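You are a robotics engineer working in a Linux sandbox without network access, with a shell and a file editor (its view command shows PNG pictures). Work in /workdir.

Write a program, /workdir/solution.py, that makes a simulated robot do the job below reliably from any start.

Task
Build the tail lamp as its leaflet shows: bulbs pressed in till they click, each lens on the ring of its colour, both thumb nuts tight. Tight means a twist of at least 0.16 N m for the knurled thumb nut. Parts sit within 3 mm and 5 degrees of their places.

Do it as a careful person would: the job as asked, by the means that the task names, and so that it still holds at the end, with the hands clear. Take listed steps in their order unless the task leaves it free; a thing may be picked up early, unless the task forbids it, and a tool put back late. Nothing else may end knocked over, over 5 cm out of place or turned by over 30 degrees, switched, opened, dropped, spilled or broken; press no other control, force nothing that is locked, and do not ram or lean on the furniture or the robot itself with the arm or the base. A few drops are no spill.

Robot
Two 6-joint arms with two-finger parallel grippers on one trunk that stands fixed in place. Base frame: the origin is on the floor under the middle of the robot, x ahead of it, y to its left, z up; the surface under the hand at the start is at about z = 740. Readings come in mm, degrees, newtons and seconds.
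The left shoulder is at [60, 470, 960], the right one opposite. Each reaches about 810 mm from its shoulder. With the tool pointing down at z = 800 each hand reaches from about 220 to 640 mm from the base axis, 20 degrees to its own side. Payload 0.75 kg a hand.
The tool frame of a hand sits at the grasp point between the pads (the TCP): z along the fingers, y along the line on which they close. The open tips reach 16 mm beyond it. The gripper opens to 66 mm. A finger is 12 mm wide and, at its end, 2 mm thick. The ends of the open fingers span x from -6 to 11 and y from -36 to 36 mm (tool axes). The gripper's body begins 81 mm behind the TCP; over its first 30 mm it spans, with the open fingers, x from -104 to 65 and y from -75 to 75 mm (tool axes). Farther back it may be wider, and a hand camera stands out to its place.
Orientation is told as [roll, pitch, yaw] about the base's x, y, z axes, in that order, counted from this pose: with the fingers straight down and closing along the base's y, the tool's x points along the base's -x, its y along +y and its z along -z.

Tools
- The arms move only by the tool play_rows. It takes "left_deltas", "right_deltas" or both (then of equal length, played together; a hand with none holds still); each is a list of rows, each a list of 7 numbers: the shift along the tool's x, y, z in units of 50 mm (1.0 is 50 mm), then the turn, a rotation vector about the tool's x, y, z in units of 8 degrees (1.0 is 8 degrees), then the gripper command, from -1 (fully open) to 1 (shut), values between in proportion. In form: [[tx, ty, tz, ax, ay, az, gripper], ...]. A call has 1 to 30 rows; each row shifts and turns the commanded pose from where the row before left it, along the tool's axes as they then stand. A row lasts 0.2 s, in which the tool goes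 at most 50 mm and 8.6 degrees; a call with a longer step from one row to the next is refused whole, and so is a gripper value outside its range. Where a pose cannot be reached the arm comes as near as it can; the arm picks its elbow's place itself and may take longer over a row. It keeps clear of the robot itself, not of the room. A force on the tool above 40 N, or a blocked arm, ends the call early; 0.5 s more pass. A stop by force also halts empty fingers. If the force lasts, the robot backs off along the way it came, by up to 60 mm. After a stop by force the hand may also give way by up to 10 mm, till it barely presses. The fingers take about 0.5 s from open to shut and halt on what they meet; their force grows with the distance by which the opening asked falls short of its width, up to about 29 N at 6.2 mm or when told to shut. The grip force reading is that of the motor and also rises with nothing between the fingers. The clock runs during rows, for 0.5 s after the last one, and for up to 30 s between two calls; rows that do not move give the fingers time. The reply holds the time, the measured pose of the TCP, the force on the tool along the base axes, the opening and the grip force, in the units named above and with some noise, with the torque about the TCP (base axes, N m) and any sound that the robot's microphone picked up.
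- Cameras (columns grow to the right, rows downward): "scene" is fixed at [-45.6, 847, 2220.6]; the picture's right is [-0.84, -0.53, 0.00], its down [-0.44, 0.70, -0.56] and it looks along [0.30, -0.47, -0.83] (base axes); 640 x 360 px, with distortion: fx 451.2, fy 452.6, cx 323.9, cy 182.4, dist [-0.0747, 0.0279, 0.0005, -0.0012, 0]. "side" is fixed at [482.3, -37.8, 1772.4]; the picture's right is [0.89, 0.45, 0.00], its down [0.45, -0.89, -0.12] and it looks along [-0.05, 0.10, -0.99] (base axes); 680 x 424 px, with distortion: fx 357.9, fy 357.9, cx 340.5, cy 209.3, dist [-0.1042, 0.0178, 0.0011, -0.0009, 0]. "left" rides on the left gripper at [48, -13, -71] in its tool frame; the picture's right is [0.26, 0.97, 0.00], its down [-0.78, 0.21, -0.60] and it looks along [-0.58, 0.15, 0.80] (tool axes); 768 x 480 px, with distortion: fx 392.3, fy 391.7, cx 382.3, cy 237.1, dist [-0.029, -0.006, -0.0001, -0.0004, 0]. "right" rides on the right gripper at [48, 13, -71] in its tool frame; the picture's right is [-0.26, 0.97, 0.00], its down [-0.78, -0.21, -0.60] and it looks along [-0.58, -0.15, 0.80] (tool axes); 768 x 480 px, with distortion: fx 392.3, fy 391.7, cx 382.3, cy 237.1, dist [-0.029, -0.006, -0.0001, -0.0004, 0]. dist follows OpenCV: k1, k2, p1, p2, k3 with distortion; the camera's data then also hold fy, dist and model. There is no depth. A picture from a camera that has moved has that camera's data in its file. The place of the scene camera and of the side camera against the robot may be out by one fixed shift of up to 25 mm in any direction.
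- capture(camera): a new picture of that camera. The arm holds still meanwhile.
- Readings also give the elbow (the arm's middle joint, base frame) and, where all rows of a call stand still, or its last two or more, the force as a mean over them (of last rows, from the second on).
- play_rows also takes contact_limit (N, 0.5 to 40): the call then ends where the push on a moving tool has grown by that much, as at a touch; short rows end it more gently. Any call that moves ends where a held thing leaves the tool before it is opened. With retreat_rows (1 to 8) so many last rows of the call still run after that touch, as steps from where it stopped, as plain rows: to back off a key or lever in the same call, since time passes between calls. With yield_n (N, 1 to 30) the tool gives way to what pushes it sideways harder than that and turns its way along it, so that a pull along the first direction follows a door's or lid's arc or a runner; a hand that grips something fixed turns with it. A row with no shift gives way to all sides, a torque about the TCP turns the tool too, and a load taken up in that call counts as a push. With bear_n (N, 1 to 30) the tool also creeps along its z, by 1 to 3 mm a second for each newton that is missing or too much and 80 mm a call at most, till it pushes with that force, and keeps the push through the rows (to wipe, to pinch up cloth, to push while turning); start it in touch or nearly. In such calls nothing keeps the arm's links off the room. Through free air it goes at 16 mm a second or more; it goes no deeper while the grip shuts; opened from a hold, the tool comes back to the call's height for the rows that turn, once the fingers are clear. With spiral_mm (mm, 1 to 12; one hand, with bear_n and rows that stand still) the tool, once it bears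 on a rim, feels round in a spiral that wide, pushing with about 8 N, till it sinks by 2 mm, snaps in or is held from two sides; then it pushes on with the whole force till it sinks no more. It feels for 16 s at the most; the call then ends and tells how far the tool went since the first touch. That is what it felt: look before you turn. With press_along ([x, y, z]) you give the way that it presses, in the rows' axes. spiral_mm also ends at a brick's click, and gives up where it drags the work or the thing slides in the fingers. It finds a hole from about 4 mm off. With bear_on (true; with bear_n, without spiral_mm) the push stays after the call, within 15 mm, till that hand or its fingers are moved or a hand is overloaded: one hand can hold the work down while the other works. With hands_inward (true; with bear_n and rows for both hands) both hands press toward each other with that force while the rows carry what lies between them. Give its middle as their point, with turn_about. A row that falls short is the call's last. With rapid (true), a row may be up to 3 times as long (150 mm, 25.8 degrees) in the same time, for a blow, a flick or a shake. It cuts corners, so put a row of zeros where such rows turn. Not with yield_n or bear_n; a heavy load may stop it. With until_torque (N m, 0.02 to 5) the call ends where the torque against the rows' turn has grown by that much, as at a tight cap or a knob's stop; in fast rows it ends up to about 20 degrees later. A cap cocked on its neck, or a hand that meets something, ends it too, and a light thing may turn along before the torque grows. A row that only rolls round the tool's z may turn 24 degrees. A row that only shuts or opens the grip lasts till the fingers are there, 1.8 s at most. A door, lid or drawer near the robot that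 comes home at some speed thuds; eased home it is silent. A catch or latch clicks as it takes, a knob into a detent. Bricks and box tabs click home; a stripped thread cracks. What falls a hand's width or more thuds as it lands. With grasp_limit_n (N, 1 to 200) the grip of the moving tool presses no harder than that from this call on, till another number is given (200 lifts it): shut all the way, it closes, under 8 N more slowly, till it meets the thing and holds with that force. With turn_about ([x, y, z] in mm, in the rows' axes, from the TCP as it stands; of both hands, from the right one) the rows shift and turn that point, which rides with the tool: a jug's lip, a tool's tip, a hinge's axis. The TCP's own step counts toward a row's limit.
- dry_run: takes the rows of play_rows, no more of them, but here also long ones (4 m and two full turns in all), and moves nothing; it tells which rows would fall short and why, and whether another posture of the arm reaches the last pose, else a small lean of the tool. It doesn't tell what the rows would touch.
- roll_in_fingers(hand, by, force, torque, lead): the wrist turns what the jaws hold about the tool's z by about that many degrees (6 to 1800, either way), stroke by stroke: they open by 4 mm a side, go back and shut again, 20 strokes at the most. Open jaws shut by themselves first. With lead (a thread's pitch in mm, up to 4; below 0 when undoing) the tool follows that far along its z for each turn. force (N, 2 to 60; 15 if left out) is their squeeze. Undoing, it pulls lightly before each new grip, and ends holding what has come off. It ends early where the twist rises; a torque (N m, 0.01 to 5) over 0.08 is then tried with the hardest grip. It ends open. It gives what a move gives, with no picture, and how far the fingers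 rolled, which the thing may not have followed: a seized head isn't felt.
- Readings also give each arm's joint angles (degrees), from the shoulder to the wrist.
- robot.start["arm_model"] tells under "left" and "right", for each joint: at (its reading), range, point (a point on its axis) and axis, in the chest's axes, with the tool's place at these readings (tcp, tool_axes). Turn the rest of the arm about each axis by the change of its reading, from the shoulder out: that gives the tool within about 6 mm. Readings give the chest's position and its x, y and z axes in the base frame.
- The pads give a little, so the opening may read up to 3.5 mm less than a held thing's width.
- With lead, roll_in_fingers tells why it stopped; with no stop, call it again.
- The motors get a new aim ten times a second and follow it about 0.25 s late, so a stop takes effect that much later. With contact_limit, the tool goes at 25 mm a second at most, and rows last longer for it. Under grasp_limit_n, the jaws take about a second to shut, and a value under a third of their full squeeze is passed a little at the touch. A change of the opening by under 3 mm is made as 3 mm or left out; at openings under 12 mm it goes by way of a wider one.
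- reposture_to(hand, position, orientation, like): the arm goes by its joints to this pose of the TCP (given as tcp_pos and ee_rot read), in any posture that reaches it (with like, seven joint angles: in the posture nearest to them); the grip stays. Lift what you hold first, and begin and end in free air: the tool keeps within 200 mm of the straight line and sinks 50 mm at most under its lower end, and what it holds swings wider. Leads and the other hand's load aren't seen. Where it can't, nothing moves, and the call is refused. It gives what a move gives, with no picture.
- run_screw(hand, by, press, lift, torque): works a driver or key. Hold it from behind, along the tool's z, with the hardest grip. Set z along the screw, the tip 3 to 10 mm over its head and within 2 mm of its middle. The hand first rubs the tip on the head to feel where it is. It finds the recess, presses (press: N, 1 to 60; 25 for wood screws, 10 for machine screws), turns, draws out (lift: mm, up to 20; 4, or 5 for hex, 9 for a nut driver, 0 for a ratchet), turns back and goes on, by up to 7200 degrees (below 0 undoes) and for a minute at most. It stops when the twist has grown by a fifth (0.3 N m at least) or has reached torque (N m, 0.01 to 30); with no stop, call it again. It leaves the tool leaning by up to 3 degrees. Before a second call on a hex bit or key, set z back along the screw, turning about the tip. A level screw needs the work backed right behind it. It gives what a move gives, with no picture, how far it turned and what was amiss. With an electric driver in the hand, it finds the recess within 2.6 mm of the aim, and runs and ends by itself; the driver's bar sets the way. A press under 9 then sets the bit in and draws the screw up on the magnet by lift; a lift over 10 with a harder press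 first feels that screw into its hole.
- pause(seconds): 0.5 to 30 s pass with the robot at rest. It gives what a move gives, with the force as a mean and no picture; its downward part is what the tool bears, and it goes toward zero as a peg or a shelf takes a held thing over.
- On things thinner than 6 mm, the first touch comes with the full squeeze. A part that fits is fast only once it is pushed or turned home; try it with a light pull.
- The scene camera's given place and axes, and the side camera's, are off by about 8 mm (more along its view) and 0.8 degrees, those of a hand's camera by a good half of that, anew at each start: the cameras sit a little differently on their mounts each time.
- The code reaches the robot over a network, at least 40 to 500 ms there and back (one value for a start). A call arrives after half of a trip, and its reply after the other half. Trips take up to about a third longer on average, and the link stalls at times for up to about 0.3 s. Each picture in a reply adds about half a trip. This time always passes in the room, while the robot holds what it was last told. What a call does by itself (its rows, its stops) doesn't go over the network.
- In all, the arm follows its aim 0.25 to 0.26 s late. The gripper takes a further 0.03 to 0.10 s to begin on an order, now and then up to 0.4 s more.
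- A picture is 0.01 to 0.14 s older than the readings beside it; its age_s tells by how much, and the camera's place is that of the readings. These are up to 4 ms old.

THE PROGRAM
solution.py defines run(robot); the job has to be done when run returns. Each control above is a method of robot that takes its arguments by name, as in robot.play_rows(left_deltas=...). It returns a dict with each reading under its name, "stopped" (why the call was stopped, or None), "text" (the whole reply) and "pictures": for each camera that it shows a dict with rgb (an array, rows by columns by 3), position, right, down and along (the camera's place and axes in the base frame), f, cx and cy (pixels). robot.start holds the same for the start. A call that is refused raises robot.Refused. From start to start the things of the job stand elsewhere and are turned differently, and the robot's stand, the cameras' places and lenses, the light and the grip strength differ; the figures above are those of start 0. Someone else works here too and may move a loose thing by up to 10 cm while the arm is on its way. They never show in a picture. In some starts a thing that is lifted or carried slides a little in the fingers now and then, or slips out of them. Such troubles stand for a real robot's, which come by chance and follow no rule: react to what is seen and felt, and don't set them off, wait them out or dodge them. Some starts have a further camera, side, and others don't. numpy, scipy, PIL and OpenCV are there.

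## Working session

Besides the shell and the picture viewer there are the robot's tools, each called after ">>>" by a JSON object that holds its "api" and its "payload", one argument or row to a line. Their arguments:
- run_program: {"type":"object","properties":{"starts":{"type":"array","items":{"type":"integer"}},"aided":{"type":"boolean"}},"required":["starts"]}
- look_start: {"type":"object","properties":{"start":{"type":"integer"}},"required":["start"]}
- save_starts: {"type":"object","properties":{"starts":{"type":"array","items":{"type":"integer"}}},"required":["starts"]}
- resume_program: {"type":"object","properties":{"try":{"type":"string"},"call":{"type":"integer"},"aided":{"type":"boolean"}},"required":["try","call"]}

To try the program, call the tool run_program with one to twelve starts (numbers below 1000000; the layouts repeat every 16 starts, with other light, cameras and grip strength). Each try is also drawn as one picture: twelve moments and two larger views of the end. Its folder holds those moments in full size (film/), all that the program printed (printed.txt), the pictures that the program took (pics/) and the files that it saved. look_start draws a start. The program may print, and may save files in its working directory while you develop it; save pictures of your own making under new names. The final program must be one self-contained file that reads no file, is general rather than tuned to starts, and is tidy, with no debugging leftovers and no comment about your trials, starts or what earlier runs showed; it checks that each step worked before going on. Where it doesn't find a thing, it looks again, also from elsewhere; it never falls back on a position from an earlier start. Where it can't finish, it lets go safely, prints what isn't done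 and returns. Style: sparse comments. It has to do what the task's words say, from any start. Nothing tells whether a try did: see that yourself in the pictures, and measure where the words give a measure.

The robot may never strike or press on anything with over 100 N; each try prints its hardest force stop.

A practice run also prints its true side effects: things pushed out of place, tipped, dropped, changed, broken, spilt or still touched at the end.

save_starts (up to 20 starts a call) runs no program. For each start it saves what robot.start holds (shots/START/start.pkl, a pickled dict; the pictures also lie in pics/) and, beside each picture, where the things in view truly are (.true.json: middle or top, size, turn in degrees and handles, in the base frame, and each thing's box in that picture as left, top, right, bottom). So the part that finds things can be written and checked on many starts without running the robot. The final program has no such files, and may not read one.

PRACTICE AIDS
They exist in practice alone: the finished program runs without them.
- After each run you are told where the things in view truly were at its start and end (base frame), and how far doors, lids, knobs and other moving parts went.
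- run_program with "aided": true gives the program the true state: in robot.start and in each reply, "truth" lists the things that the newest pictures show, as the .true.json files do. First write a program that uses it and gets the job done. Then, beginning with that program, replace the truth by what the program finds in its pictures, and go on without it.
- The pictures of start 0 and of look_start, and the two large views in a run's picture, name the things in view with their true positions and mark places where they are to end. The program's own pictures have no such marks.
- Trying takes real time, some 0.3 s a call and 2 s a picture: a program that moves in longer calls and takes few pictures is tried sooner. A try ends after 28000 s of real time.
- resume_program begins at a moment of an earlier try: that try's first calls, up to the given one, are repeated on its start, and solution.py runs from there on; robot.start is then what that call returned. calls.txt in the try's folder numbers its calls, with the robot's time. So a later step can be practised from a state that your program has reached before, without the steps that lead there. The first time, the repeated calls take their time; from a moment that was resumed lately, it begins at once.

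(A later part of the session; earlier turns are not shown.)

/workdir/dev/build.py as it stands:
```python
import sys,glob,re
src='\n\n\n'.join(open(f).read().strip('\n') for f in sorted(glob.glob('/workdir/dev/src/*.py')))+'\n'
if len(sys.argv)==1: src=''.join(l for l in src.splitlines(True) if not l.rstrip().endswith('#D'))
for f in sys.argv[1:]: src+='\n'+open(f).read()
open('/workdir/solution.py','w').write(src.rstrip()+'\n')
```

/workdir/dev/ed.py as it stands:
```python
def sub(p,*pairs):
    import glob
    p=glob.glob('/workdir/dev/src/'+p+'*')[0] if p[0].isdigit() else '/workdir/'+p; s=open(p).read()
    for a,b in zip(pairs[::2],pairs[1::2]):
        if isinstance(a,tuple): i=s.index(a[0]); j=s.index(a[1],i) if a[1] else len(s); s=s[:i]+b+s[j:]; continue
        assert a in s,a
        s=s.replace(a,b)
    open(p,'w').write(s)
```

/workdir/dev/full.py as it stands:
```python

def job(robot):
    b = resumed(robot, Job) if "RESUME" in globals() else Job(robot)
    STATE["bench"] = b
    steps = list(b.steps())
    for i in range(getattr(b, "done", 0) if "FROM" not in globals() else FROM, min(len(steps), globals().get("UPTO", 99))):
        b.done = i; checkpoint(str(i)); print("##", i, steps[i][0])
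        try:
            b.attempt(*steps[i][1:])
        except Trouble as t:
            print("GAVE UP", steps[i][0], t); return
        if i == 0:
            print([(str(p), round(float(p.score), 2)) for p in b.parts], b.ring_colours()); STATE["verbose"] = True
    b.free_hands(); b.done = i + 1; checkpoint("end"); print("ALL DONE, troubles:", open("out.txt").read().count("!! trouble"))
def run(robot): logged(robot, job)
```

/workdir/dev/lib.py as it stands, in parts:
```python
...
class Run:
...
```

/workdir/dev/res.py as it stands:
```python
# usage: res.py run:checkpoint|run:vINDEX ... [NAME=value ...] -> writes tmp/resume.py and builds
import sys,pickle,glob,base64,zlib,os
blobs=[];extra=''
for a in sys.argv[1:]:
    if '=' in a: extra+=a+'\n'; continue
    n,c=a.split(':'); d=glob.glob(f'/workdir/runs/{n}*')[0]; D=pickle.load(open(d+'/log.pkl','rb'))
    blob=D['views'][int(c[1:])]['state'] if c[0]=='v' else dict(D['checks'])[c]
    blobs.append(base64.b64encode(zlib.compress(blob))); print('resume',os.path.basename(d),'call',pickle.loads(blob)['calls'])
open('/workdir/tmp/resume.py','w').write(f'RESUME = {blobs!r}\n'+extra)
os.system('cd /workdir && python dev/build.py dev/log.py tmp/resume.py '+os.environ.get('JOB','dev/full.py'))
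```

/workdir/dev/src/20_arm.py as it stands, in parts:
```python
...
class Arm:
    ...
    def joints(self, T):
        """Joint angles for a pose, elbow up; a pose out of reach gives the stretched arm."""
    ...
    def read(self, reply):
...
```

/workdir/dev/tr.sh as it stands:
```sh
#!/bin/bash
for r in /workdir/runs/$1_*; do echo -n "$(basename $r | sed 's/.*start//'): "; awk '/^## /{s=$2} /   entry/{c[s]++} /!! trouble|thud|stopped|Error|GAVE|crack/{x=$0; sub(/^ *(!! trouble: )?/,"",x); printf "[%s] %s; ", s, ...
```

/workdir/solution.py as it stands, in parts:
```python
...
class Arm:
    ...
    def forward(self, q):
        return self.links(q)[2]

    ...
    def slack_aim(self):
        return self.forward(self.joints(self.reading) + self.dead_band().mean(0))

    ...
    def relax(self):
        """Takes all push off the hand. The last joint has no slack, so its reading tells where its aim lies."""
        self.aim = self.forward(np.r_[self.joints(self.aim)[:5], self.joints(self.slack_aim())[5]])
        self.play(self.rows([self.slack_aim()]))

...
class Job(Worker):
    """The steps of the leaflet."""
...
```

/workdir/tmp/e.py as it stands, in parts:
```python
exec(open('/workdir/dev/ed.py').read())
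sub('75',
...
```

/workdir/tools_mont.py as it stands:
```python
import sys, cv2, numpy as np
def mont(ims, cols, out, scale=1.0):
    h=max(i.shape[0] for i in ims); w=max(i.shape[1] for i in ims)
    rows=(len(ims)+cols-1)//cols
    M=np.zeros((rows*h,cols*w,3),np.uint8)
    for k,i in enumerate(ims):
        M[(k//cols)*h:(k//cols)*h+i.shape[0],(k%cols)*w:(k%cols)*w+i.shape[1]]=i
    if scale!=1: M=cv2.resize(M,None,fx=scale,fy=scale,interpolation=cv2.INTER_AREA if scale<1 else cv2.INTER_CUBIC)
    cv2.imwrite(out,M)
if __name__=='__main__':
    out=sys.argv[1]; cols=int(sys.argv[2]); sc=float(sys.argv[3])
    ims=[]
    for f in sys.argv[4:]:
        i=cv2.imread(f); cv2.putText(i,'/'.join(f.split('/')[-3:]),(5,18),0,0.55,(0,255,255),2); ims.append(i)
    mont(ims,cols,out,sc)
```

```bash
cd /workdir && grep "entry\|dip\|caught [0-9]\|stroke [0-9-]\| lamp " runs/037_start103/out.txt | cut -c1-130; python - <<'E'
exec(open('/workdir/dev/lib.py').read())
r=Run('037_start103')
for j in r.joints[-60:]:
    if j[1]=='right' and (j[2]=='roll_to' or j[3]=='travel'): print(j[0],j[2],j[3],j[4],round(j[6][5]),(j[5]-j[6]).round(1),j[11].mean(0).round(1),j[8][2])
E
python dev/build.py dev/log.py dev/full.py; cp -r dev/src tmp/src_038
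```

```text
   refit [0.81]   lamp 0.81 [ 0.18 -0.07  0.16  0.    0.01  0.36]
   refit [0.91]   lamp 0.91 [-0.03 -0.02 -0.19  0.01  0.01 -0.3 ]
   refit [0.87]   lamp 0.87 [-0.11 -0.02 -0.17  0.01 -0.   -0.09]
   entry [ 0.39  0.13 -2.63] [-1.7 -0.4 -0.2]
   dip [0.37 1.47 0.22] [-3.6 -3.2  0.4]
   dip [0.47 1.57 0.22] [-3.6 -3.2  2.3]
   dip [0.58 1.57 0.22] [-3.7 -2.5  7. ]
   refit [0.89]   lamp 0.89 [ 1.13 -0.57 -0.19 -0.    0.01 -0.49]
   refit [0.89]   lamp 0.89 [-0.07 -0.49 -0.09 -0.    0.    0.05]
   caught 0.5608407054728216 [array([-0.04,  0.56]), array([-0.09,  0.49])]
   refit [0.81]   lamp 0.81 [-0.84  0.18 -0.24 -0.02  0.    0.34]
   stroke 0.02 0.12 163 21.8 0.02 34.8 [ 2.31 -0.   18.16] 32.5
   stroke 0.02 0.12 163 22.0 0.02 34.4 [ 2.05 -0.   19.75] 31.6
   stroke 0.02 0.12 163 22.0 0.02 33.9 [ 1.53  0.   19.9 ] 30.7
   stroke 0.03 0.12 163 22.0 0.03 32.1 [ 2.69 -0.   18.89] 29.8
   stroke 0.03 0.12 163 21.6 0.03 33.0 [ 1.47 -0.   20.81] 28.9
   stroke 0.119 0.12 163 21.6 0.14 32.8 [ 3.1   0.   21.66] 28.0
   stroke 0.12 0.12 -125 21.8 -0.13 32.3 [ 2.56  0.   21.15] 27.1
   stroke 0.18 0.3 24 21.8 0.18 31.3 [ 2.22 -0.   19.17] 27.0
   stroke 0.2 0.3 24 21.4 0.2 29.9 [ 2.73 -0.   18.95] 27.0
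   stroke 0.08 0.3 24 21.8 0.08 29.8 [ 2.61  0.   18.46] 27.0
   stroke 0.3 0.3 21 21.8 -0.04 30.0 [ 3.38  0.   18.78] 27.0
   stroke 0.297 0.3 24 21.6 0.35 29.7 [ 2.31 -0.   18.63] 27.0
   refit [0.52, 0.84]   lamp 0.84 [ 0.63 -0.82 -0.38 -0.02 -0.01 -1.16]
## 15 putting the lamp back
740 roll_to stroke 7 0 [ 0.1 -0.1 -1.1 -0.3 -0.3  0.1] [ 0.1  0.9 -1.3 -0.4 -0.1 -0.6] 0.01
748 roll_to stroke 10 23 [ 0.1  0.  -1.6 -0.4 -0.1  0.9] [ 0.1  0.9 -1.5 -0.4 -0.1 -0.4] 0.18
751 roll_to stroke 3 1 [ 0.1 -0.  -1.5 -0.4 -0.2 -0.9] [ 0.1  0.9 -1.5 -0.4 -0.1 -0.4] -0.03
760 roll_to stroke 9 22 [ 0.1 -0.  -1.4 -0.4 -0.1  1.8] [ 0.1  0.8 -1.3 -0.4 -0.2 -0.5] 0.2
763 roll_to stroke 3 1 [ 0.  -0.2 -1.1 -0.4 -0.4 -0.7] [ 0.1  0.8 -1.3 -0.4 -0.2 -0.5] -0.01
771 roll_to stroke 10 24 [-0.1 -0.3 -1.5 -0.2 -0.3  0.1] [ 0.2  0.7 -1.3 -0.4 -0.2 -0.5] 0.08
774 roll_to stroke 3 1 [ 0.2 -0.3 -1.6 -0.4 -0.1 -0.5] [ 0.2  0.7 -1.3 -0.4 -0.2 -0.5] -0.03
787 roll_to stroke 2 1 [ 0.2 -0.4 -1.4 -0.3 -0.1 -0.5] [ 0.2  0.5 -1.5 -0.3 -0.  -0.4] 0.0
795 roll_to stroke 10 22 [ 0.2 -0.6 -1.1 -0.2 -0.4  1.5] [ 0.3  0.3 -1.1 -0.3 -0.4 -0.4] 0.35
806 move travel 12 3 [-1.2  0.  -0.3 -0.1 -0.8 -1.8] [ 0.3  0.3 -1.2 -0.3 -0.4 -0.4] 0.01
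```

```bash
cd /workdir && python - <<'E'
exec(open('dev/ed.py').read())
sub('20','''        self.aim = self.forward(np.r_[self.joints(self.aim)[:5], self.joints(self.slack_aim())[5]])
''','''        self.aim, self.trim[:, 5] = self.forward(np.r_[self.joints(self.aim)[:5], self.joints(self.reading)[5]]), 0
''')
E
python dev/res.py 036_start103:13 UPTO=14; cat >> solution.py <<'E'
_ins = Job.insert; _n = [0]
def _insert(self, arm, target, place):
    _n[0] += 1
    return _ins(self, arm, target, place + (_n[0] == 1) * np.array([4.5, -2.5, 0]) + (_n[0] == 2) * np.array([-4, -3, 0]))
Job.insert = _insert
E
```

```text
resume 036_start103 call 627
```

>>> {"api": "resume_program", "payload": {
  "try": "036_start103",
  "call": 627
}}

```text
start 103: the program ran to its end; ended at 978 s after 76 calls; force stops 0; side effects: none; picture: runs/038_start103/film.png
truly, at the start (base frame, mm): tail lamp housing middle [415.0, 26.0, 757.0], turned -82.0 degrees; lamp reflector middle [274.0, 45.0, 750.0], turned -147.0 degrees; orange lens middle [326.0, -245.0, 765.0], turned 41.0 degrees; lamp reflector middle [228.0, 348.0, 750.0], turned 176.0 degrees; red lens middle [295.0, -131.0, 765.0], turned -148.0 degrees; lamp reflector middle [364.0, 309.0, 750.0], turned 174.0 degrees; white lens middle [508.0, -210.0, 765.0], turned 158.0 degrees; chrome bezel middle [513.0, 150.0, 752.0], turned -84.0 degrees; wedge bulb middle [438.0, 347.0, 750.0], turned 141.0 degrees; wedge bulb middle [313.0, -51.0, 750.0], turned -134.0 degrees; wedge bulb middle [378.0, 218.0, 750.0], turned -40.0 degrees; knurled thumb nut middle [372.0, 386.0, 747.0], turned 78.0 degrees; knurled thumb nut middle [254.0, -58.0, 747.0], turned -116.0 degrees; dirty filter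 middle [469.0, -373.0, 762.0], turned -81.0 degrees; kit box leaflet middle [683.0, -204.0, 873.0], turned 96.0 degrees
truly, at the end (base frame, mm): tail lamp housing middle [419.0, 33.0, 757.0], turned -86.0 degrees; orange lens middle [421.0, 105.0, 781.0], turned -8.0 degrees; lamp reflector middle [431.0, -39.0, 766.0], turned -113.0 degrees; red lens middle [426.0, 32.0, 781.0], turned 164.0 degrees; white lens middle [431.0, -39.0, 781.0], turned 172.0 degrees; chrome bezel middle [426.0, 33.0, 763.0], turned -86.0 degrees; knurled thumb nut middle [417.0, 169.0, 774.0], turned -61.0 degrees; knurled thumb nut middle [435.0, -103.0, 780.0], turned 80.0 degrees; wing nut middle [458.0, -550.0, 873.0], turned -84.0 degrees; dirty filter middle [469.0, -373.0, 762.0], turned -81.0 degrees; air cleaner lid middle [464.0, -610.0, 866.0], turned -84.0 degrees; new filter middle [464.0, -610.0, 836.0], turned -84.0 degrees
truly, parts that move: blue kit box left back ear turns from 90 (shut) to 0 (open) degrees: 0 at the start, 0 to 0 on the way, 0 at the end; blue kit box left lid wing turns from 90 (shut) to 0 (open) degrees: 0 at the start, 0 to 0 on the way, 0 at the end; blue kit box left side turns from 90 (shut) to 0 (open) degrees: 0 at the start, 0 to 0 on the way, 0 at the end
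== checkpoint end call 703 view 17 clock 977.5
ALL DONE, troubles: 0
calls 703 pictures 17 clock 977.5 real 171 cpu 6
```

```bash
cd /workdir && grep "entry\|dip\|caught [0-9]\|stroke [0-9-]\| lamp \|troub" runs/038_start103/out.txt | cut -c1-130; python dev/mock.py 2>&1 | tail -3; python dev/build.py dev/log.py dev/full.py; rm -rf tmp/src_038; cp -r dev/src tmp/src_039
```

```text
   refit [0.83]   lamp 0.83 [ 0.23 -0.09 -0.21  0.01  0.01  0.34]
   refit [0.77]   lamp 0.77 [-0.49  0.19  0.08 -0.    0.01  0.39]
   refit [0.86]   lamp 0.86 [ 0.58 -0.4  -0.01  0.   -0.   -0.75]
   entry [ 0.06 -0.57 -3.38] [-0.6  0.5 -1. ]
   dip [-0.93  0.49  0.46] [ 0.1 -0.8  2.2]
   dip [-0.87  0.53  0.43] [-2.2 -3.3  8.1]
   refit [0.27, 0.79]   lamp 0.79 [-5.4   1.24 -0.3  -0.11  0.01 -1.13]
   refit [0.26, 0.72, 0.87]   lamp 0.87 [ 1.84  4.86 -1.27 -0.12  0.09 -0.92]
   caught 8.66361313058366 [array([ 8.16, -0.35]), array([ 0.75, -4.83])]
   refit [0.83]   lamp 0.83 [-0.38  0.74 -0.35  0.01  0.01  0.53]
   refit [0.9]   lamp 0.9 [ 0.12 -0.1  -0.3   0.01  0.   -0.11]
   refit [0.83]   lamp 0.83 [-0.05  0.1  -0.21  0.01 -0.01 -0.  ]
   entry [-0.34  0.06 -2.81] [-3.7 -3.8  0.6]
   dip [1.54 0.84 0.56] [-1.   0.3  0.8]
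   dip [1.51 0.9  0.54] [-0.5 -0.6  5.8]
   refit [0.37, 0.8]   lamp 0.8 [-0.41 -5.59  0.03 -0.    0.06  0.55]
   refit [0.34, 0.85]   lamp 0.85 [ 6.88 -2.31  0.48 -0.04 -0.01  1.8 ]
   caught 11.377524193710466 [array([-1.36,  5.49]), array([-11.25,   1.71])]
   refit [0.86]   lamp 0.86 [-1.36  0.31  0.05 -0.01 -0.01  0.48]
   refit [0.9]   lamp 0.9 [ 0.34  0.34 -0.27  0.01  0.   -0.59]
   refit [0.89]   lamp 0.89 [-0.07  0.31 -0.25  0.01 -0.   -0.07]
   entry [-0.44  0.3  -2.4 ] [0.7 0.4 0.1]
   dip [ 0.11 -0.48 -0.5 ] [-1.7 -2.2  4.1]
   dip [ 0.27 -0.44 -0.53] [-5.5 -5.5  8.6]
   refit [0.69, 0.8]   lamp 0.8 [ 2.59 -0.21 -0.61  0.02 -0.06 -1.02]
   refit [0.81]   lamp 0.81 [ 0.63 -0.22 -0.09 -0.    0.   -0.15]
   caught 0.35937512456290316 [array([-0.19,  0.17]), array([-0.29,  0.21])]
ALL DONE, troubles: 0
1 19 ; 2 36 ; 3 51 ; 4 86 ; 5 113 ; 6 140 ; 7 158 ; 8 177 ; 9 194 ; 10 222 ; 11 245 ; 12 329 ; 13 346 ; 14 430 ; 15 430 ; ok
4 47 ; 5 74 ; 6 101 ; ok
```

>>> {"api": "run_program", "payload": {
  "starts": [111,112,113,114,115,116,117,118,119,120,121,122]
}}

```text
start 111: the program ran to its end; ended at 1066 s after 795 calls; force stops 0; side effects: none; picture: runs/039_start111/film.png
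truly, at the start (base frame, mm): tail lamp housing middle [408.0, -25.0, 757.0], turned -93.0 degrees; lamp reflector middle [356.0, 198.0, 750.0], turned 29.0 degrees; orange lens middle [396.0, -227.0, 765.0], turned -91.0 degrees; lamp reflector middle [446.0, 275.0, 750.0], turned 101.0 degrees; red lens middle [296.0, -303.0, 765.0], turned 152.0 degrees; lamp reflector middle [546.0, 212.0, 750.0], turned -122.0 degrees; white lens middle [416.0, -366.0, 765.0], turned -33.0 degrees; chrome bezel middle [530.0, -40.0, 752.0], turned -93.0 degrees; wedge bulb middle [448.0, 191.0, 750.0], turned -169.0 degrees; wedge bulb middle [261.0, 145.0, 750.0], turned -136.0 degrees; wedge bulb middle [290.0, 295.0, 750.0], turned -158.0 degrees; knurled thumb nut middle [285.0, -60.0, 747.0], turned -115.0 degrees; knurled thumb nut middle [324.0, -230.0, 747.0], turned -156.0 degrees; kit box leaflet middle [641.0, -416.0, 873.0], turned 87.0 degrees; dirty filter middle [402.0, -549.0, 762.0], turned -90.0 degrees; tail lamp leaflet middle [752.0, 68.0, 873.0], turned -105.0 degrees
truly, at the end (base frame, mm): tail lamp housing middle [407.0, -9.0, 757.0], turned -97.0 degrees; lamp reflector middle [422.0, 62.0, 766.0], turned 27.0 degrees; orange lens middle [422.0, 61.0, 781.0], turned -124.0 degrees; red lens middle [414.0, -9.0, 781.0], turned 63.0 degrees; lamp reflector middle [406.0, -81.0, 766.0], turned 160.0 degrees; white lens middle [406.0, -82.0, 781.0], turned -6.0 degrees; chrome bezel middle [414.0, -10.0, 763.0], turned -97.0 degrees; wedge bulb middle [422.0, 62.0, 779.0], turned 84.0 degrees; wedge bulb middle [406.0, -81.0, 779.0], turned 84.0 degrees; wedge bulb middle [414.0, -10.0, 779.0], turned 83.0 degrees; knurled thumb nut middle [430.0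, 126.0, 774.0], turned 151.0 degrees; knurled thumb nut middle [398.0, -145.0, 774.0], turned -178.0 degrees; dirty filter middle [402.0, -549.0, 762.0], turned -90.0 degrees; wing nut middle [363.0, -722.0, 873.0], turned -93.0 degrees; kit box leaflet middle [641.0, -416.0, 873.0], turned 87.0 degrees; air cleaner lid middle [360.0, -782.0, 866.0], turned -93.0 degrees
truly, parts that move: blue kit box left lid wing turns from 90 (shut) to 0 (open) degrees: 0 at the start, 0 to 0 on the way, 0 at the end
== checkpoint end call 795 view 145 clock 1065.5
ALL DONE, troubles: 1
calls 795 pictures 145 clock 1065.5 real 2434 cpu 48

start 112: the program ran to its end; ended at 1427 s after 939 calls; force stops 0; side effects: none; picture: runs/039_start112/film.png
truly, at the start (base frame, mm): tail lamp housing middle [496.0, 61.0, 757.0], turned -92.0 degrees; lamp reflector middle [423.0, 276.0, 750.0], turned 88.0 degrees; orange lens middle [574.0, -297.0, 765.0], turned 123.0 degrees; lamp reflector middle [515.0, 296.0, 750.0], turned -14.0 degrees; red lens middle [330.0, -144.0, 765.0], turned 9.0 degrees; lamp reflector middle [603.0, 305.0, 750.0], turned 42.0 degrees; white lens middle [427.0, -238.0, 765.0], turned 146.0 degrees; chrome bezel middle [612.0, 57.0, 752.0], turned -92.0 degrees; wedge bulb middle [444.0, 404.0, 750.0], turned 142.0 degrees; wedge bulb middle [524.0, 369.0, 750.0], turned -45.0 degrees; wedge bulb middle [321.0, 137.0, 750.0], turned 105.0 degrees; knurled thumb nut middle [401.0, -114.0, 747.0], turned -56.0 degrees; knurled thumb nut middle [411.0, 27.0, 747.0], turned 27.0 degrees
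truly, at the end (base frame, mm): tail lamp housing middle [486.0, 67.0, 757.0], turned -100.0 degrees; lamp reflector middle [492.0, 66.0, 766.0], turned 36.0 degrees; orange lens middle [505.0, 136.0, 781.0], turned 146.0 degrees; lamp reflector middle [505.0, 136.0, 766.0], turned -33.0 degrees; red lens middle [491.0, 66.0, 781.0], turned 89.0 degrees; lamp reflector middle [480.0, -5.0, 766.0], turned 33.0 degrees; white lens middle [480.0, -6.0, 781.0], turned 108.0 degrees; chrome bezel middle [492.0, 66.0, 763.0], turned -100.0 degrees; wedge bulb middle [493.0, 66.0, 779.0], turned -100.0 degrees; wedge bulb middle [505.0, 137.0, 779.0], turned -101.0 degrees; wedge bulb middle [480.0, -5.0, 779.0], turned 79.0 degrees; knurled thumb nut middle [468.0, -68.0, 774.0], turned -87.0 degrees; knurled thumb nut middle [517.0, 200.0, 774.0], turned -77.0 degrees; wing nut middle [455.0, -628.0, 873.0], turned -92.0 degrees; dirty filter middle [492.0, -454.0, 762.0], turned -89.0 degrees; air cleaner lid middle [452.0, -688.0, 866.0], turned -92.0 degrees
truly, parts that move: blue kit box left side turns from 90 (shut) to 0 (open) degrees: 0 at the start, 0 to 0 on the way, 0 at the end; blue kit box left lid wing turns from 90 (shut) to 0 (open) degrees: 0 at the start, 0 to 0 on the way, 0 at the end
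== checkpoint end call 939 view 159 clock 1427.4
ALL DONE, troubles: 0
calls 939 pictures 159 clock 1427.4 real 3141 cpu 68

start 113: the program ran to its end; ended at 1137 s after 848 calls; force stops 0; side effects: none; picture: runs/039_start113/film.png
truly, at the start (base frame, mm): tail lamp housing middle [477.0, -10.0, 757.0], turned -86.0 degrees; lamp reflector middle [330.0, 180.0, 750.0], turned 38.0 degrees; orange lens middle [560.0, -215.0, 765.0], turned -8.0 degrees; lamp reflector middle [582.0, 216.0, 750.0], turned -169.0 degrees; red lens middle [409.0, -250.0, 765.0], turned -6.0 degrees; lamp reflector middle [425.0, 240.0, 750.0], turned 116.0 degrees; white lens middle [331.0, -139.0, 765.0], turned -42.0 degrees; chrome bezel middle [582.0, 4.0, 752.0], turned -87.0 degrees; wedge bulb middle [442.0, 316.0, 750.0], turned -134.0 degrees; wedge bulb middle [363.0, -41.0, 750.0], turned -85.0 degrees; wedge bulb middle [384.0, -335.0, 750.0], turned -119.0 degrees; knurled thumb nut middle [332.0, -212.0, 747.0], turned 1.0 degrees; knurled thumb nut middle [314.0, -56.0, 747.0], turned 38.0 degrees; tail lamp leaflet middle [739.0, 102.0, 873.0], turned -89.0 degrees
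truly, at the end (base frame, mm): tail lamp housing middle [478.0, -2.0, 757.0], turned -91.0 degrees; lamp reflector middle [485.0, -2.0, 766.0], turned 95.0 degrees; orange lens middle [487.0, 69.0, 781.0], turned -8.0 degrees; lamp reflector middle [484.0, -74.0, 766.0], turned -178.0 degrees; red lens middle [485.0, -2.0, 781.0], turned -41.0 degrees; white lens middle [484.0, -74.0, 781.0], turned -48.0 degrees; chrome bezel middle [484.0, -2.0, 763.0], turned -91.0 degrees; wedge bulb middle [484.0, -74.0, 779.0], turned 90.0 degrees; knurled thumb nut middle [483.0, -138.0, 774.0], turned -41.0 degrees; knurled thumb nut middle [487.0, 134.0, 774.0], turned -63.0 degrees; dirty filter middle [506.0, -515.0, 762.0], turned -84.0 degrees; wing nut middle [484.0, -691.0, 873.0], turned -87.0 degrees; air cleaner lid middle [487.0, -751.0, 866.0], turned -87.0 degrees
truly, parts that move: blue kit box left lid wing turns from 90 (shut) to 0 (open) degrees: 0 at the start, 0 to 0 on the way, 0 at the end; blue kit box left back ear turns from 90 (shut) to 0 (open) degrees: 0 at the start, 0 to 0 on the way, 0 at the end
== checkpoint end call 848 view 147 clock 1136.8
ALL DONE, troubles: 0
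calls 848 pictures 147 clock 1136.8 real 2634 cpu 53

start 114: the program ran to its end; ended at 1271 s after 783 calls; force stops 0; side effects: none; picture: runs/039_start114/film.png
truly, at the start (base frame, mm): tail lamp housing middle [407.0, 1.0, 757.0], turned -94.0 degrees; lamp reflector middle [317.0, 224.0, 750.0], turned 40.0 degrees; orange lens middle [408.0, -372.0, 765.0], turned 90.0 degrees; lamp reflector middle [478.0, 229.0, 750.0], turned -36.0 degrees; red lens middle [292.0, -206.0, 765.0], turned -159.0 degrees; lamp reflector middle [403.0, 315.0, 750.0], turned -94.0 degrees; white lens middle [309.0, -351.0, 765.0], turned -32.0 degrees; chrome bezel middle [530.0, -23.0, 752.0], turned -95.0 degrees; wedge bulb middle [466.0, 319.0, 750.0], turned -58.0 degrees; wedge bulb middle [268.0, -61.0, 750.0], turned -149.0 degrees; wedge bulb middle [247.0, 15.0, 750.0], turned -94.0 degrees; knurled thumb nut middle [468.0, -229.0, 747.0], turned -116.0 degrees; knurled thumb nut middle [221.0, -336.0, 747.0], turned 146.0 degrees; dirty filter middle [383.0, -527.0, 762.0], turned -92.0 degrees; kit box leaflet middle [627.0, -403.0, 873.0], turned 85.0 degrees; wing nut middle [338.0, -698.0, 873.0], turned -95.0 degrees
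truly, at the end (base frame, mm): tail lamp housing middle [403.0, 9.0, 757.0], turned -98.0 degrees; lamp reflector middle [400.0, -63.0, 766.0], turned -40.0 degrees; orange lens middle [421.0, 80.0, 781.0], turned -165.0 degrees; lamp reflector middle [421.0, 80.0, 766.0], turned -59.0 degrees; red lens middle [411.0, 9.0, 781.0], turned -105.0 degrees; lamp reflector middle [411.0, 8.0, 766.0], turned -97.0 degrees; white lens middle [400.0, -63.0, 781.0], turned 21.0 degrees; chrome bezel middle [410.0, 8.0, 763.0], turned -98.0 degrees; wedge bulb middle [410.0, 8.0, 779.0], turned 80.0 degrees; wedge bulb middle [421.0, 79.0, 779.0], turned -99.0 degrees; wedge bulb middle [400.0, -63.0, 779.0], turned 81.0 degrees; knurled thumb nut middle [430.0, 142.0, 774.0], turned 102.0 degrees; knurled thumb nut middle [390.0, -127.0, 774.0], turned 128.0 degrees; dirty filter middle [383.0, -527.0, 762.0], turned -92.0 degrees; wing nut middle [338.0, -698.0, 873.0], turned -95.0 degrees; air cleaner lid middle [332.0, -758.0, 866.0], turned -95.0 degrees
truly, parts that move: blue kit box left lid wing turns from 90 (shut) to 0 (open) degrees: 0 at the start, 0 to 0 on the way, 0 at the end
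== checkpoint end call 783 view 152 clock 1271.0
ALL DONE, troubles: 0
calls 783 pictures 152 clock 1271.0 real 2737 cpu 50

start 115: the program ran to its end; ended at 1389 s after 836 calls; force stops 0; side effects: none; picture: runs/039_start115/film.png
truly, at the start (base frame, mm): tail lamp housing middle [450.0, 29.0, 757.0], turned -100.0 degrees; lamp reflector middle [396.0, 257.0, 750.0], turned -116.0 degrees; orange lens middle [319.0, -369.0, 765.0], turned -96.0 degrees; lamp reflector middle [422.0, 342.0, 750.0], turned 99.0 degrees; red lens middle [481.0, -259.0, 765.0], turned -86.0 degrees; lamp reflector middle [616.0, 298.0, 750.0], turned 154.0 degrees; white lens middle [386.0, -281.0, 765.0], turned -172.0 degrees; chrome bezel middle [571.0, 1.0, 752.0], turned -96.0 degrees; wedge bulb middle [612.0, 193.0, 750.0], turned -82.0 degrees; wedge bulb middle [343.0, -21.0, 750.0], turned -142.0 degrees; wedge bulb middle [276.0, -224.0, 750.0], turned 4.0 degrees; knurled thumb nut middle [518.0, -178.0, 747.0], turned -157.0 degrees; knurled thumb nut middle [289.0, -135.0, 747.0], turned 113.0 degrees; dirty filter middle [420.0, -501.0, 762.0], turned -93.0 degrees
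truly, at the end (base frame, mm): tail lamp housing middle [451.0, 36.0, 757.0], turned -105.0 degrees; lamp reflector middle [477.0, 104.0, 766.0], turned -127.0 degrees; orange lens middle [476.0, 103.0, 781.0], turned -176.0 degrees; lamp reflector middle [457.0, 35.0, 766.0], turned 44.0 degrees; red lens middle [456.0, 34.0, 781.0], turned -122.0 degrees; lamp reflector middle [438.0, -35.0, 766.0], turned 111.0 degrees; white lens middle [437.0, -35.0, 781.0], turned 155.0 degrees; chrome bezel middle [457.0, 35.0, 763.0], turned -106.0 degrees; wedge bulb middle [438.0, -35.0, 779.0], turned -107.0 degrees; wedge bulb middle [457.0, 34.0, 779.0], turned -105.0 degrees; wedge bulb middle [476.0, 104.0, 779.0], turned -106.0 degrees; knurled thumb nut middle [421.0, -97.0, 774.0], turned 120.0 degrees; knurled thumb nut middle [493.0, 165.0, 774.0], turned 72.0 degrees; dirty filter middle [420.0, -501.0, 762.0], turned -93.0 degrees; wing nut middle [372.0, -672.0, 873.0], turned -96.0 degrees; air cleaner lid middle [366.0, -732.0, 866.0], turned -96.0 degrees
== checkpoint end call 836 view 151 clock 1388.4
ALL DONE, troubles: 0
calls 836 pictures 151 clock 1388.4 real 2698 cpu 65

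start 116: the program ran to its end; ended at 1381 s after 802 calls; force stops 0; side effects: none; picture: runs/039_start116/film.png
truly, at the start (base frame, mm): tail lamp housing middle [482.0, -51.0, 757.0], turned -90.0 degrees; lamp reflector middle [435.0, 272.0, 750.0], turned -107.0 degrees; orange lens middle [536.0, -296.0, 765.0], turned -162.0 degrees; lamp reflector middle [516.0, 300.0, 750.0], turned 82.0 degrees; red lens middle [355.0, -280.0, 765.0], turned 75.0 degrees; lamp reflector middle [594.0, 310.0, 750.0], turned -70.0 degrees; white lens middle [415.0, -364.0, 765.0], turned 88.0 degrees; chrome bezel middle [586.0, 1.0, 752.0], turned -90.0 degrees; wedge bulb middle [313.0, -134.0, 750.0], turned -76.0 degrees; wedge bulb middle [556.0, 222.0, 750.0], turned 127.0 degrees; wedge bulb middle [318.0, 316.0, 750.0], turned 66.0 degrees; knurled thumb nut middle [392.0, 148.0, 747.0], turned 177.0 degrees; knurled thumb nut middle [296.0, -15.0, 747.0], turned 42.0 degrees; tail lamp leaflet middle [779.0, 91.0, 873.0], turned -96.0 degrees
truly, at the end (base frame, mm): tail lamp housing middle [483.0, -43.0, 757.0], turned -93.0 degrees; lamp reflector middle [485.0, -115.0, 766.0], turned -109.0 degrees; orange lens middle [495.0, 29.0, 781.0], turned -90.0 degrees; lamp reflector middle [490.0, -44.0, 766.0], turned 88.0 degrees; red lens middle [490.0, -43.0, 781.0], turned 131.0 degrees; lamp reflector middle [494.0, 29.0, 766.0], turned -106.0 degrees; white lens middle [485.0, -115.0, 781.0], turned 115.0 degrees; chrome bezel middle [490.0, -44.0, 763.0], turned -94.0 degrees; wedge bulb middle [494.0, 28.0, 779.0], turned -93.0 degrees; wedge bulb middle [485.0, -116.0, 779.0], turned 87.0 degrees; wedge bulb middle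 [490.0, -44.0, 779.0], turned 87.0 degrees; knurled thumb nut middle [498.0, 92.0, 774.0], turned 54.0 degrees; knurled thumb nut middle [482.0, -180.0, 774.0], turned -29.0 degrees; dirty filter middle [482.0, -513.0, 762.0], turned -87.0 degrees; wing nut middle [451.0, -688.0, 873.0], turned -90.0 degrees; air cleaner lid middle [451.0, -748.0, 866.0], turned -90.0 degrees
truly, parts that move: blue kit box left back ear turns from 90 (shut) to 0 (open) degrees: 0 at the start, 0 to 0 on the way, 0 at the end; blue kit box left lid wing turns from 90 (shut) to 0 (open) degrees: 0 at the start, 0 to 0 on the way, 0 at the end
== checkpoint end call 802 view 157 clock 1380.8
ALL DONE, troubles: 1
calls 802 pictures 157 clock 1380.8 real 2964 cpu 70

start 117: the program ran to its end; ended at 1184 s after 795 calls; force stops 0; side effects: none; picture: runs/039_start117/film.png
truly, at the start (base frame, mm): tail lamp housing middle [419.0, 106.0, 757.0], turned -86.0 degrees; lamp reflector middle [516.0, 361.0, 750.0], turned 178.0 degrees; orange lens middle [453.0, -194.0, 765.0], turned -72.0 degrees; lamp reflector middle [306.0, 334.0, 750.0], turned 36.0 degrees; red lens middle [311.0, -196.0, 765.0], turned -81.0 degrees; lamp reflector middle [405.0, 460.0, 750.0], turned -76.0 degrees; white lens middle [323.0, -103.0, 765.0], turned 135.0 degrees; chrome bezel middle [522.0, 131.0, 752.0], turned -84.0 degrees; wedge bulb middle [260.0, 100.0, 750.0], turned -67.0 degrees; wedge bulb middle [316.0, 60.0, 750.0], turned -94.0 degrees; wedge bulb middle [236.0, 440.0, 750.0], turned 66.0 degrees; knurled thumb nut middle [459.0, 300.0, 747.0], turned -172.0 degrees; knurled thumb nut middle [470.0, -108.0, 747.0], turned 98.0 degrees; dirty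 filter middle [474.0, -392.0, 762.0], turned -81.0 degrees; kit box leaflet middle [690.0, -224.0, 873.0], turned 96.0 degrees; tail lamp leaflet middle [693.0, 287.0, 873.0], turned -79.0 degrees
truly, at the end (base frame, mm): tail lamp housing middle [420.0, 115.0, 757.0], turned -91.0 degrees; lamp reflector middle [428.0, 187.0, 766.0], turned 143.0 degrees; orange lens middle [429.0, 187.0, 781.0], turned -19.0 degrees; lamp reflector middle [427.0, 115.0, 766.0], turned 17.0 degrees; red lens middle [427.0, 115.0, 781.0], turned -148.0 degrees; lamp reflector middle [425.0, 43.0, 766.0], turned -126.0 degrees; white lens middle [425.0, 43.0, 781.0], turned 83.0 degrees; chrome bezel middle [426.0, 115.0, 763.0], turned -91.0 degrees; wedge bulb middle [427.0, 115.0, 779.0], turned -91.0 degrees; wedge bulb middle [429.0, 187.0, 779.0], turned -92.0 degrees; wedge bulb middle [425.0, 43.0, 779.0], turned 89.0 degrees; knurled thumb nut middle [430.0, 251.0, 774.0], turned 63.0 degrees; knurled thumb nut middle [423.0, -21.0, 774.0], turned 65.0 degrees; wing nut middle [462.0, -569.0, 873.0], turned -84.0 degrees; dirty filter middle [474.0, -392.0, 762.0], turned -81.0 degrees; air cleaner lid middle [468.0, -629.0, 866.0], turned -84.0 degrees
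truly, parts that move: blue kit box left back ear turns from 90 (shut) to 0 (open) degrees: 0 at the start, 0 to 0 on the way, 0 at the end; blue kit box left lid wing turns from 90 (shut) to 0 (open) degrees: 0 at the start, 0 to 0 on the way, 0 at the end
== checkpoint end call 795 view 150 clock 1183.7
ALL DONE, troubles: 1
calls 795 pictures 150 clock 1183.7 real 2481 cpu 59

start 118: the program ran to its end; ended at 1669 s after 999 calls; force stops 0; side effects: none; picture: runs/039_start118/film.png
truly, at the start (base frame, mm): tail lamp housing middle [491.0, 126.0, 757.0], turned -90.0 degrees; lamp reflector middle [334.0, 346.0, 750.0], turned 29.0 degrees; orange lens middle [375.0, -33.0, 765.0], turned 125.0 degrees; lamp reflector middle [508.0, 431.0, 750.0], turned 17.0 degrees; red lens middle [386.0, -174.0, 765.0], turned -84.0 degrees; lamp reflector middle [433.0, 343.0, 750.0], turned -104.0 degrees; white lens middle [485.0, -144.0, 765.0], turned 88.0 degrees; chrome bezel middle [612.0, 114.0, 752.0], turned -86.0 degrees; wedge bulb middle [555.0, 334.0, 750.0], turned -81.0 degrees; wedge bulb middle [413.0, 432.0, 750.0], turned 92.0 degrees; wedge bulb middle [324.0, 271.0, 750.0], turned -84.0 degrees; knurled thumb nut middle [491.0, 358.0, 747.0], turned 92.0 degrees; knurled thumb nut middle [440.0, -249.0, 747.0], turned -106.0 degrees; tail lamp leaflet middle [799.0, 248.0, 873.0], turned -93.0 degrees
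truly, at the end (base frame, mm): tail lamp housing middle [497.0, 123.0, 757.0], turned -90.0 degrees; lamp reflector middle [504.0, 123.0, 766.0], turned 14.0 degrees; orange lens middle [504.0, 195.0, 781.0], turned 154.0 degrees; lamp reflector middle [505.0, 51.0, 766.0], turned -27.0 degrees; red lens middle [505.0, 123.0, 781.0], turned -54.0 degrees; lamp reflector middle [504.0, 195.0, 766.0], turned -120.0 degrees; white lens middle [505.0, 52.0, 781.0], turned 56.0 degrees; chrome bezel middle [504.0, 123.0, 763.0], turned -90.0 degrees; wedge bulb middle [504.0, 195.0, 779.0], turned -88.0 degrees; wedge bulb middle [504.0, 123.0, 779.0], turned -90.0 degrees; wedge bulb middle [505.0, 51.0, 779.0], turned -88.0 degrees; knurled thumb nut middle [503.0, 259.0, 774.0], turned -34.0 degrees; knurled thumb nut middle [505.0, -13.0, 774.0], turned -110.0 degrees; wing nut middle [529.0, -583.0, 873.0], turned -86.0 degrees; dirty filter middle [547.0, -406.0, 762.0], turned -83.0 degrees; air cleaner lid middle [533.0, -643.0, 866.0], turned -86.0 degrees
== checkpoint end call 999 view 177 clock 1669.3
ALL DONE, troubles: 0
calls 999 pictures 177 clock 1669.3 real 4036 cpu 76

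start 119: the program ran to its end; ended at 1200 s after 767 calls; force stops 0; side effects: none; picture: runs/039_start119/film.png
truly, at the start (base frame, mm): tail lamp housing middle [415.0, 25.0, 757.0], turned -82.0 degrees; lamp reflector middle [274.0, 45.0, 750.0], turned -147.0 degrees; orange lens middle [326.0, -245.0, 765.0], turned 41.0 degrees; lamp reflector middle [228.0, 348.0, 750.0], turned 176.0 degrees; red lens middle [295.0, -131.0, 765.0], turned -148.0 degrees; lamp reflector middle [364.0, 309.0, 750.0], turned 174.0 degrees; white lens middle [508.0, -210.0, 765.0], turned 158.0 degrees; chrome bezel middle [513.0, 150.0, 752.0], turned -84.0 degrees; wedge bulb middle [438.0, 347.0, 750.0], turned 141.0 degrees; wedge bulb middle [313.0, -51.0, 750.0], turned -134.0 degrees; wedge bulb middle [378.0, 218.0, 750.0], turned -40.0 degrees; knurled thumb nut middle [372.0, 386.0, 747.0], turned 78.0 degrees; knurled thumb nut middle [254.0, -58.0, 747.0], turned -116.0 degrees; dirty filter middle [469.0, -373.0, 762.0], turned -81.0 degrees; kit box leaflet middle [683.0, -204.0, 873.0], turned 96.0 degrees; tail lamp leaflet middle [723.0, 275.0, 873.0], turned -90.0 degrees
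truly, at the end (base frame, mm): tail lamp housing middle [414.0, 36.0, 757.0], turned -86.0 degrees; lamp reflector middle [416.0, 109.0, 766.0], turned -136.0 degrees; orange lens middle [417.0, 108.0, 781.0], turned -7.0 degrees; lamp reflector middle [426.0, -35.0, 766.0], turned -116.0 degrees; red lens middle [422.0, 37.0, 781.0], turned 162.0 degrees; lamp reflector middle [421.0, 37.0, 766.0], turned 139.0 degrees; white lens middle [426.0, -36.0, 781.0], turned 168.0 degrees; chrome bezel middle [421.0, 37.0, 763.0], turned -86.0 degrees; wedge bulb middle [425.0, -35.0, 779.0], turned 93.0 degrees; wedge bulb middle [416.0, 108.0, 779.0], turned -86.0 degrees; wedge bulb middle [421.0, 37.0, 779.0], turned 94.0 degrees; knurled thumb nut middle [412.0, 172.0, 774.0], turned -63.0 degrees; knurled thumb nut middle [429.0, -99.0, 774.0], turned -163.0 degrees; wing nut middle [458.0, -550.0, 873.0], turned -84.0 degrees; dirty filter middle [469.0, -373.0, 762.0], turned -81.0 degrees; air cleaner lid middle [464.0, -610.0, 866.0], turned -84.0 degrees
truly, parts that move: blue kit box left lid wing turns from 90 (shut) to 0 (open) degrees: 0 at the start, 0 to 0 on the way, 0 at the end; blue kit box left side turns from 90 (shut) to 0 (open) degrees: 0 at the start, 0 to 0 on the way, 0 at the end; blue kit box left back ear turns from 90 (shut) to 0 (open) degrees: 0 at the start, 0 to 0 on the way, 0 at the end
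== checkpoint end call 767 view 143 clock 1199.4
ALL DONE, troubles: 0
calls 767 pictures 143 clock 1199.4 real 2612 cpu 45

start 120: the program ran to its end; ended at 1245 s after 856 calls; force stops 0; side effects: none; picture: runs/039_start120/film.png
truly, at the start (base frame, mm): tail lamp housing middle [422.0, -55.0, 757.0], turned -91.0 degrees; lamp reflector middle [260.0, 202.0, 750.0], turned -117.0 degrees; orange lens middle [500.0, -296.0, 765.0], turned -71.0 degrees; lamp reflector middle [355.0, 208.0, 750.0], turned 49.0 degrees; red lens middle [260.0, -211.0, 765.0], turned -121.0 degrees; lamp reflector middle [454.0, 255.0, 750.0], turned -45.0 degrees; white lens middle [465.0, -422.0, 765.0], turned -106.0 degrees; chrome bezel middle [524.0, -63.0, 752.0], turned -90.0 degrees; wedge bulb middle [453.0, 138.0, 750.0], turned 144.0 degrees; wedge bulb middle [366.0, -334.0, 750.0], turned 111.0 degrees; wedge bulb middle [301.0, -86.0, 750.0], turned -48.0 degrees; knurled thumb nut middle [374.0, -262.0, 747.0], turned -46.0 degrees; knurled thumb nut middle [315.0, 124.0, 747.0], turned 168.0 degrees; dirty filter middle [421.0, -577.0, 762.0], turned -87.0 degrees; kit box leaflet middle [653.0, -434.0, 873.0], turned 90.0 degrees
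truly, at the end (base frame, mm): tail lamp housing middle [424.0, -50.0, 757.0], turned -95.0 degrees; lamp reflector middle [438.0, 21.0, 766.0], turned -151.0 degrees; orange lens middle [438.0, 20.0, 781.0], turned -17.0 degrees; lamp reflector middle [424.0, -122.0, 766.0], turned 104.0 degrees; red lens middle [431.0, -51.0, 781.0], turned -126.0 degrees; lamp reflector middle [431.0, -51.0, 766.0], turned -33.0 degrees; white lens middle [424.0, -123.0, 781.0], turned -65.0 degrees; chrome bezel middle [431.0, -51.0, 763.0], turned -96.0 degrees; wedge bulb middle [431.0, -50.0, 779.0], turned 85.0 degrees; wedge bulb middle [438.0, 21.0, 779.0], turned -94.0 degrees; wedge bulb middle [424.0, -122.0, 779.0], turned 86.0 degrees; knurled thumb nut middle [419.0, -186.0, 774.0], turned -97.0 degrees; knurled thumb nut middle [443.0, 85.0, 774.0], turned 81.0 degrees; dirty filter middle [421.0, -577.0, 762.0], turned -87.0 degrees; wing nut middle [390.0, -752.0, 873.0], turned -90.0 degrees; kit box leaflet middle [653.0, -434.0, 873.0], turned 90.0 degrees
truly, parts that move: blue kit box left lid wing turns from 90 (shut) to 0 (open) degrees: 0 at the start, 0 to 0 on the way, 0 at the end; blue kit box left back ear turns from 90 (shut) to 0 (open) degrees: 0 at the start, 0 to 0 on the way, 0 at the end
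== checkpoint end call 856 view 155 clock 1244.7
ALL DONE, troubles: 1
calls 856 pictures 155 clock 1244.7 real 2803 cpu 48

start 121: the program ran to its end; ended at 1318 s after 860 calls; force stops 0; side effects: none; picture: runs/039_start121/film.png
truly, at the start (base frame, mm): tail lamp housing middle [399.0, -6.0, 757.0], turned -89.0 degrees; lamp reflector middle [268.0, 192.0, 750.0], turned -93.0 degrees; orange lens middle [439.0, -234.0, 765.0], turned -99.0 degrees; lamp reflector middle [347.0, 248.0, 750.0], turned -60.0 degrees; red lens middle [410.0, -375.0, 765.0], turned 9.0 degrees; lamp reflector middle [493.0, 219.0, 750.0], turned 56.0 degrees; white lens middle [313.0, -296.0, 765.0], turned -82.0 degrees; chrome bezel middle [521.0, -3.0, 752.0], turned -89.0 degrees; wedge bulb middle [428.0, 275.0, 750.0], turned 101.0 degrees; wedge bulb middle [242.0, -181.0, 750.0], turned 114.0 degrees; wedge bulb middle [255.0, 284.0, 750.0], turned 160.0 degrees; knurled thumb nut middle [305.0, -70.0, 747.0], turned 25.0 degrees; knurled thumb nut middle [238.0, -18.0, 747.0], turned 172.0 degrees; kit box leaflet middle [660.0, -370.0, 873.0], turned 91.0 degrees; dirty filter middle [432.0, -520.0, 762.0], turned -86.0 degrees; tail lamp leaflet middle [698.0, 126.0, 873.0], turned -81.0 degrees
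truly, at the end (base frame, mm): tail lamp housing middle [398.0, 3.0, 757.0], turned -93.0 degrees; lamp reflector middle [409.0, 75.0, 766.0], turned -98.0 degrees; orange lens middle [409.0, 74.0, 781.0], turned -118.0 degrees; lamp reflector middle [405.0, 3.0, 766.0], turned 0.0 degrees; red lens middle [406.0, 3.0, 781.0], turned 80.0 degrees; lamp reflector middle [402.0, -69.0, 766.0], turned 64.0 degrees; white lens middle [403.0, -69.0, 781.0], turned -71.0 degrees; chrome bezel middle [405.0, 4.0, 763.0], turned -93.0 degrees; wedge bulb middle [409.0, 74.0, 779.0], turned -92.0 degrees; wedge bulb middle [405.0, 3.0, 779.0], turned -93.0 degrees; wedge bulb middle [402.0, -69.0, 779.0], turned 87.0 degrees; knurled thumb nut middle [412.0, 138.0, 774.0], turned -69.0 degrees; knurled thumb nut middle [399.0, -133.0, 774.0], turned 123.0 degrees; dirty filter middle [432.0, -520.0, 762.0], turned -86.0 degrees; wing nut middle [405.0, -696.0, 873.0], turned -89.0 degrees; air cleaner lid middle [406.0, -756.0, 866.0], turned -89.0 degrees
truly, parts that move: blue kit box left back ear turns from 90 (shut) to 0 (open) degrees: 0 at the start, 0 to 0 on the way, 0 at the end; blue kit box left lid wing turns from 90 (shut) to 0 (open) degrees: 0 at the start, 0 to 0 on the way, 0 at the end
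== checkpoint end call 860 view 157 clock 1318.2
ALL DONE, troubles: 1
calls 860 pictures 157 clock 1318.2 real 2941 cpu 59

start 122: the program ran to its end; ended at 1195 s after 830 calls; force stops 0; side effects: none; picture: runs/039_start122/film.png
truly, at the start (base frame, mm): tail lamp housing middle [434.0, 15.0, 757.0], turned -89.0 degrees; lamp reflector middle [308.0, 381.0, 750.0], turned -30.0 degrees; orange lens middle [316.0, -347.0, 765.0], turned -20.0 degrees; lamp reflector middle [430.0, 331.0, 750.0], turned 14.0 degrees; red lens middle [324.0, -110.0, 765.0], turned 134.0 degrees; lamp reflector middle [552.0, 370.0, 750.0], turned -144.0 degrees; white lens middle [435.0, -283.0, 765.0], turned 77.0 degrees; chrome bezel middle [544.0, 54.0, 752.0], turned -89.0 degrees; wedge bulb middle [530.0, 262.0, 750.0], turned 27.0 degrees; wedge bulb middle [473.0, 243.0, 750.0], turned 92.0 degrees; wedge bulb middle [408.0, -179.0, 750.0], turned 146.0 degrees; knurled thumb nut middle [407.0, 248.0, 747.0], turned -162.0 degrees; knurled thumb nut middle [517.0, -213.0, 747.0], turned 66.0 degrees; tail lamp leaflet middle [751.0, 181.0, 873.0], turned -81.0 degrees
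truly, at the end (base frame, mm): tail lamp housing middle [430.0, 24.0, 757.0], turned -94.0 degrees; lamp reflector middle [441.0, 95.0, 766.0], turned -60.0 degrees; orange lens middle [441.0, 95.0, 781.0], turned -70.0 degrees; lamp reflector middle [436.0, 23.0, 766.0], turned 10.0 degrees; red lens middle [435.0, 23.0, 781.0], turned 130.0 degrees; lamp reflector middle [432.0, -48.0, 766.0], turned 125.0 degrees; white lens middle [432.0, -48.0, 781.0], turned 89.0 degrees; chrome bezel middle [436.0, 23.0, 763.0], turned -94.0 degrees; wedge bulb middle [431.0, -48.0, 779.0], turned 86.0 degrees; wedge bulb middle [437.0, 23.0, 779.0], turned 86.0 degrees; wedge bulb middle [442.0, 95.0, 779.0], turned -93.0 degrees; knurled thumb nut middle [446.0, 159.0, 774.0], turned 102.0 degrees; knurled thumb nut middle [427.0, -112.0, 774.0], turned -4.0 degrees; dirty filter middle [456.0, -463.0, 762.0], turned -86.0 degrees; wing nut middle [430.0, -639.0, 873.0], turned -89.0 degrees; air cleaner lid middle [432.0, -699.0, 866.0], turned -89.0 degrees
truly, parts that move: blue kit box left back ear turns from 90 (shut) to 0 (open) degrees: 0 at the start, 0 to 0 on the way, 0 at the end
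== checkpoint end call 830 view 152 clock 1194.6
ALL DONE, troubles: 0
calls 830 pictures 152 clock 1194.6 real 2799 cpu 52
```

```bash
cd /workdir; dev/tr.sh 039; grep -h "   caught" runs/039*/out.txt | awk '{printf "%.1f ",$2}'
```

```text
111: [1] the reflector is not where it was;  e5×2 DONE
112:  e1×2 e9×2 DONE
113:  e3×2 DONE
114:  e11×2 DONE
115:  DONE
116: [6] the bulb is not where it was;  DONE
117: [8] the red lens is not where it was;  e3×3 DONE
118:  e9×2 DONE
119:  DONE
120: [10] [435] play_rows stopped: stopped in row 5 (right hand): the held thing; [10] the right arm was stopped: stopped in row 5 (right hand): the held thi;  e2×2 e4×2 DONE
121: [1] the reflector is not where it was;  DONE
122:  DONE
2.2 0.5 2.7 0.4 0.6 0.7 8.1 1.0 0.6 0.3 1.9 0.9 0.4 1.0 0.4 0.4 0.9 0.6 0.5 2.6 0.2 1.4 0.8 2.1 2.4 
```

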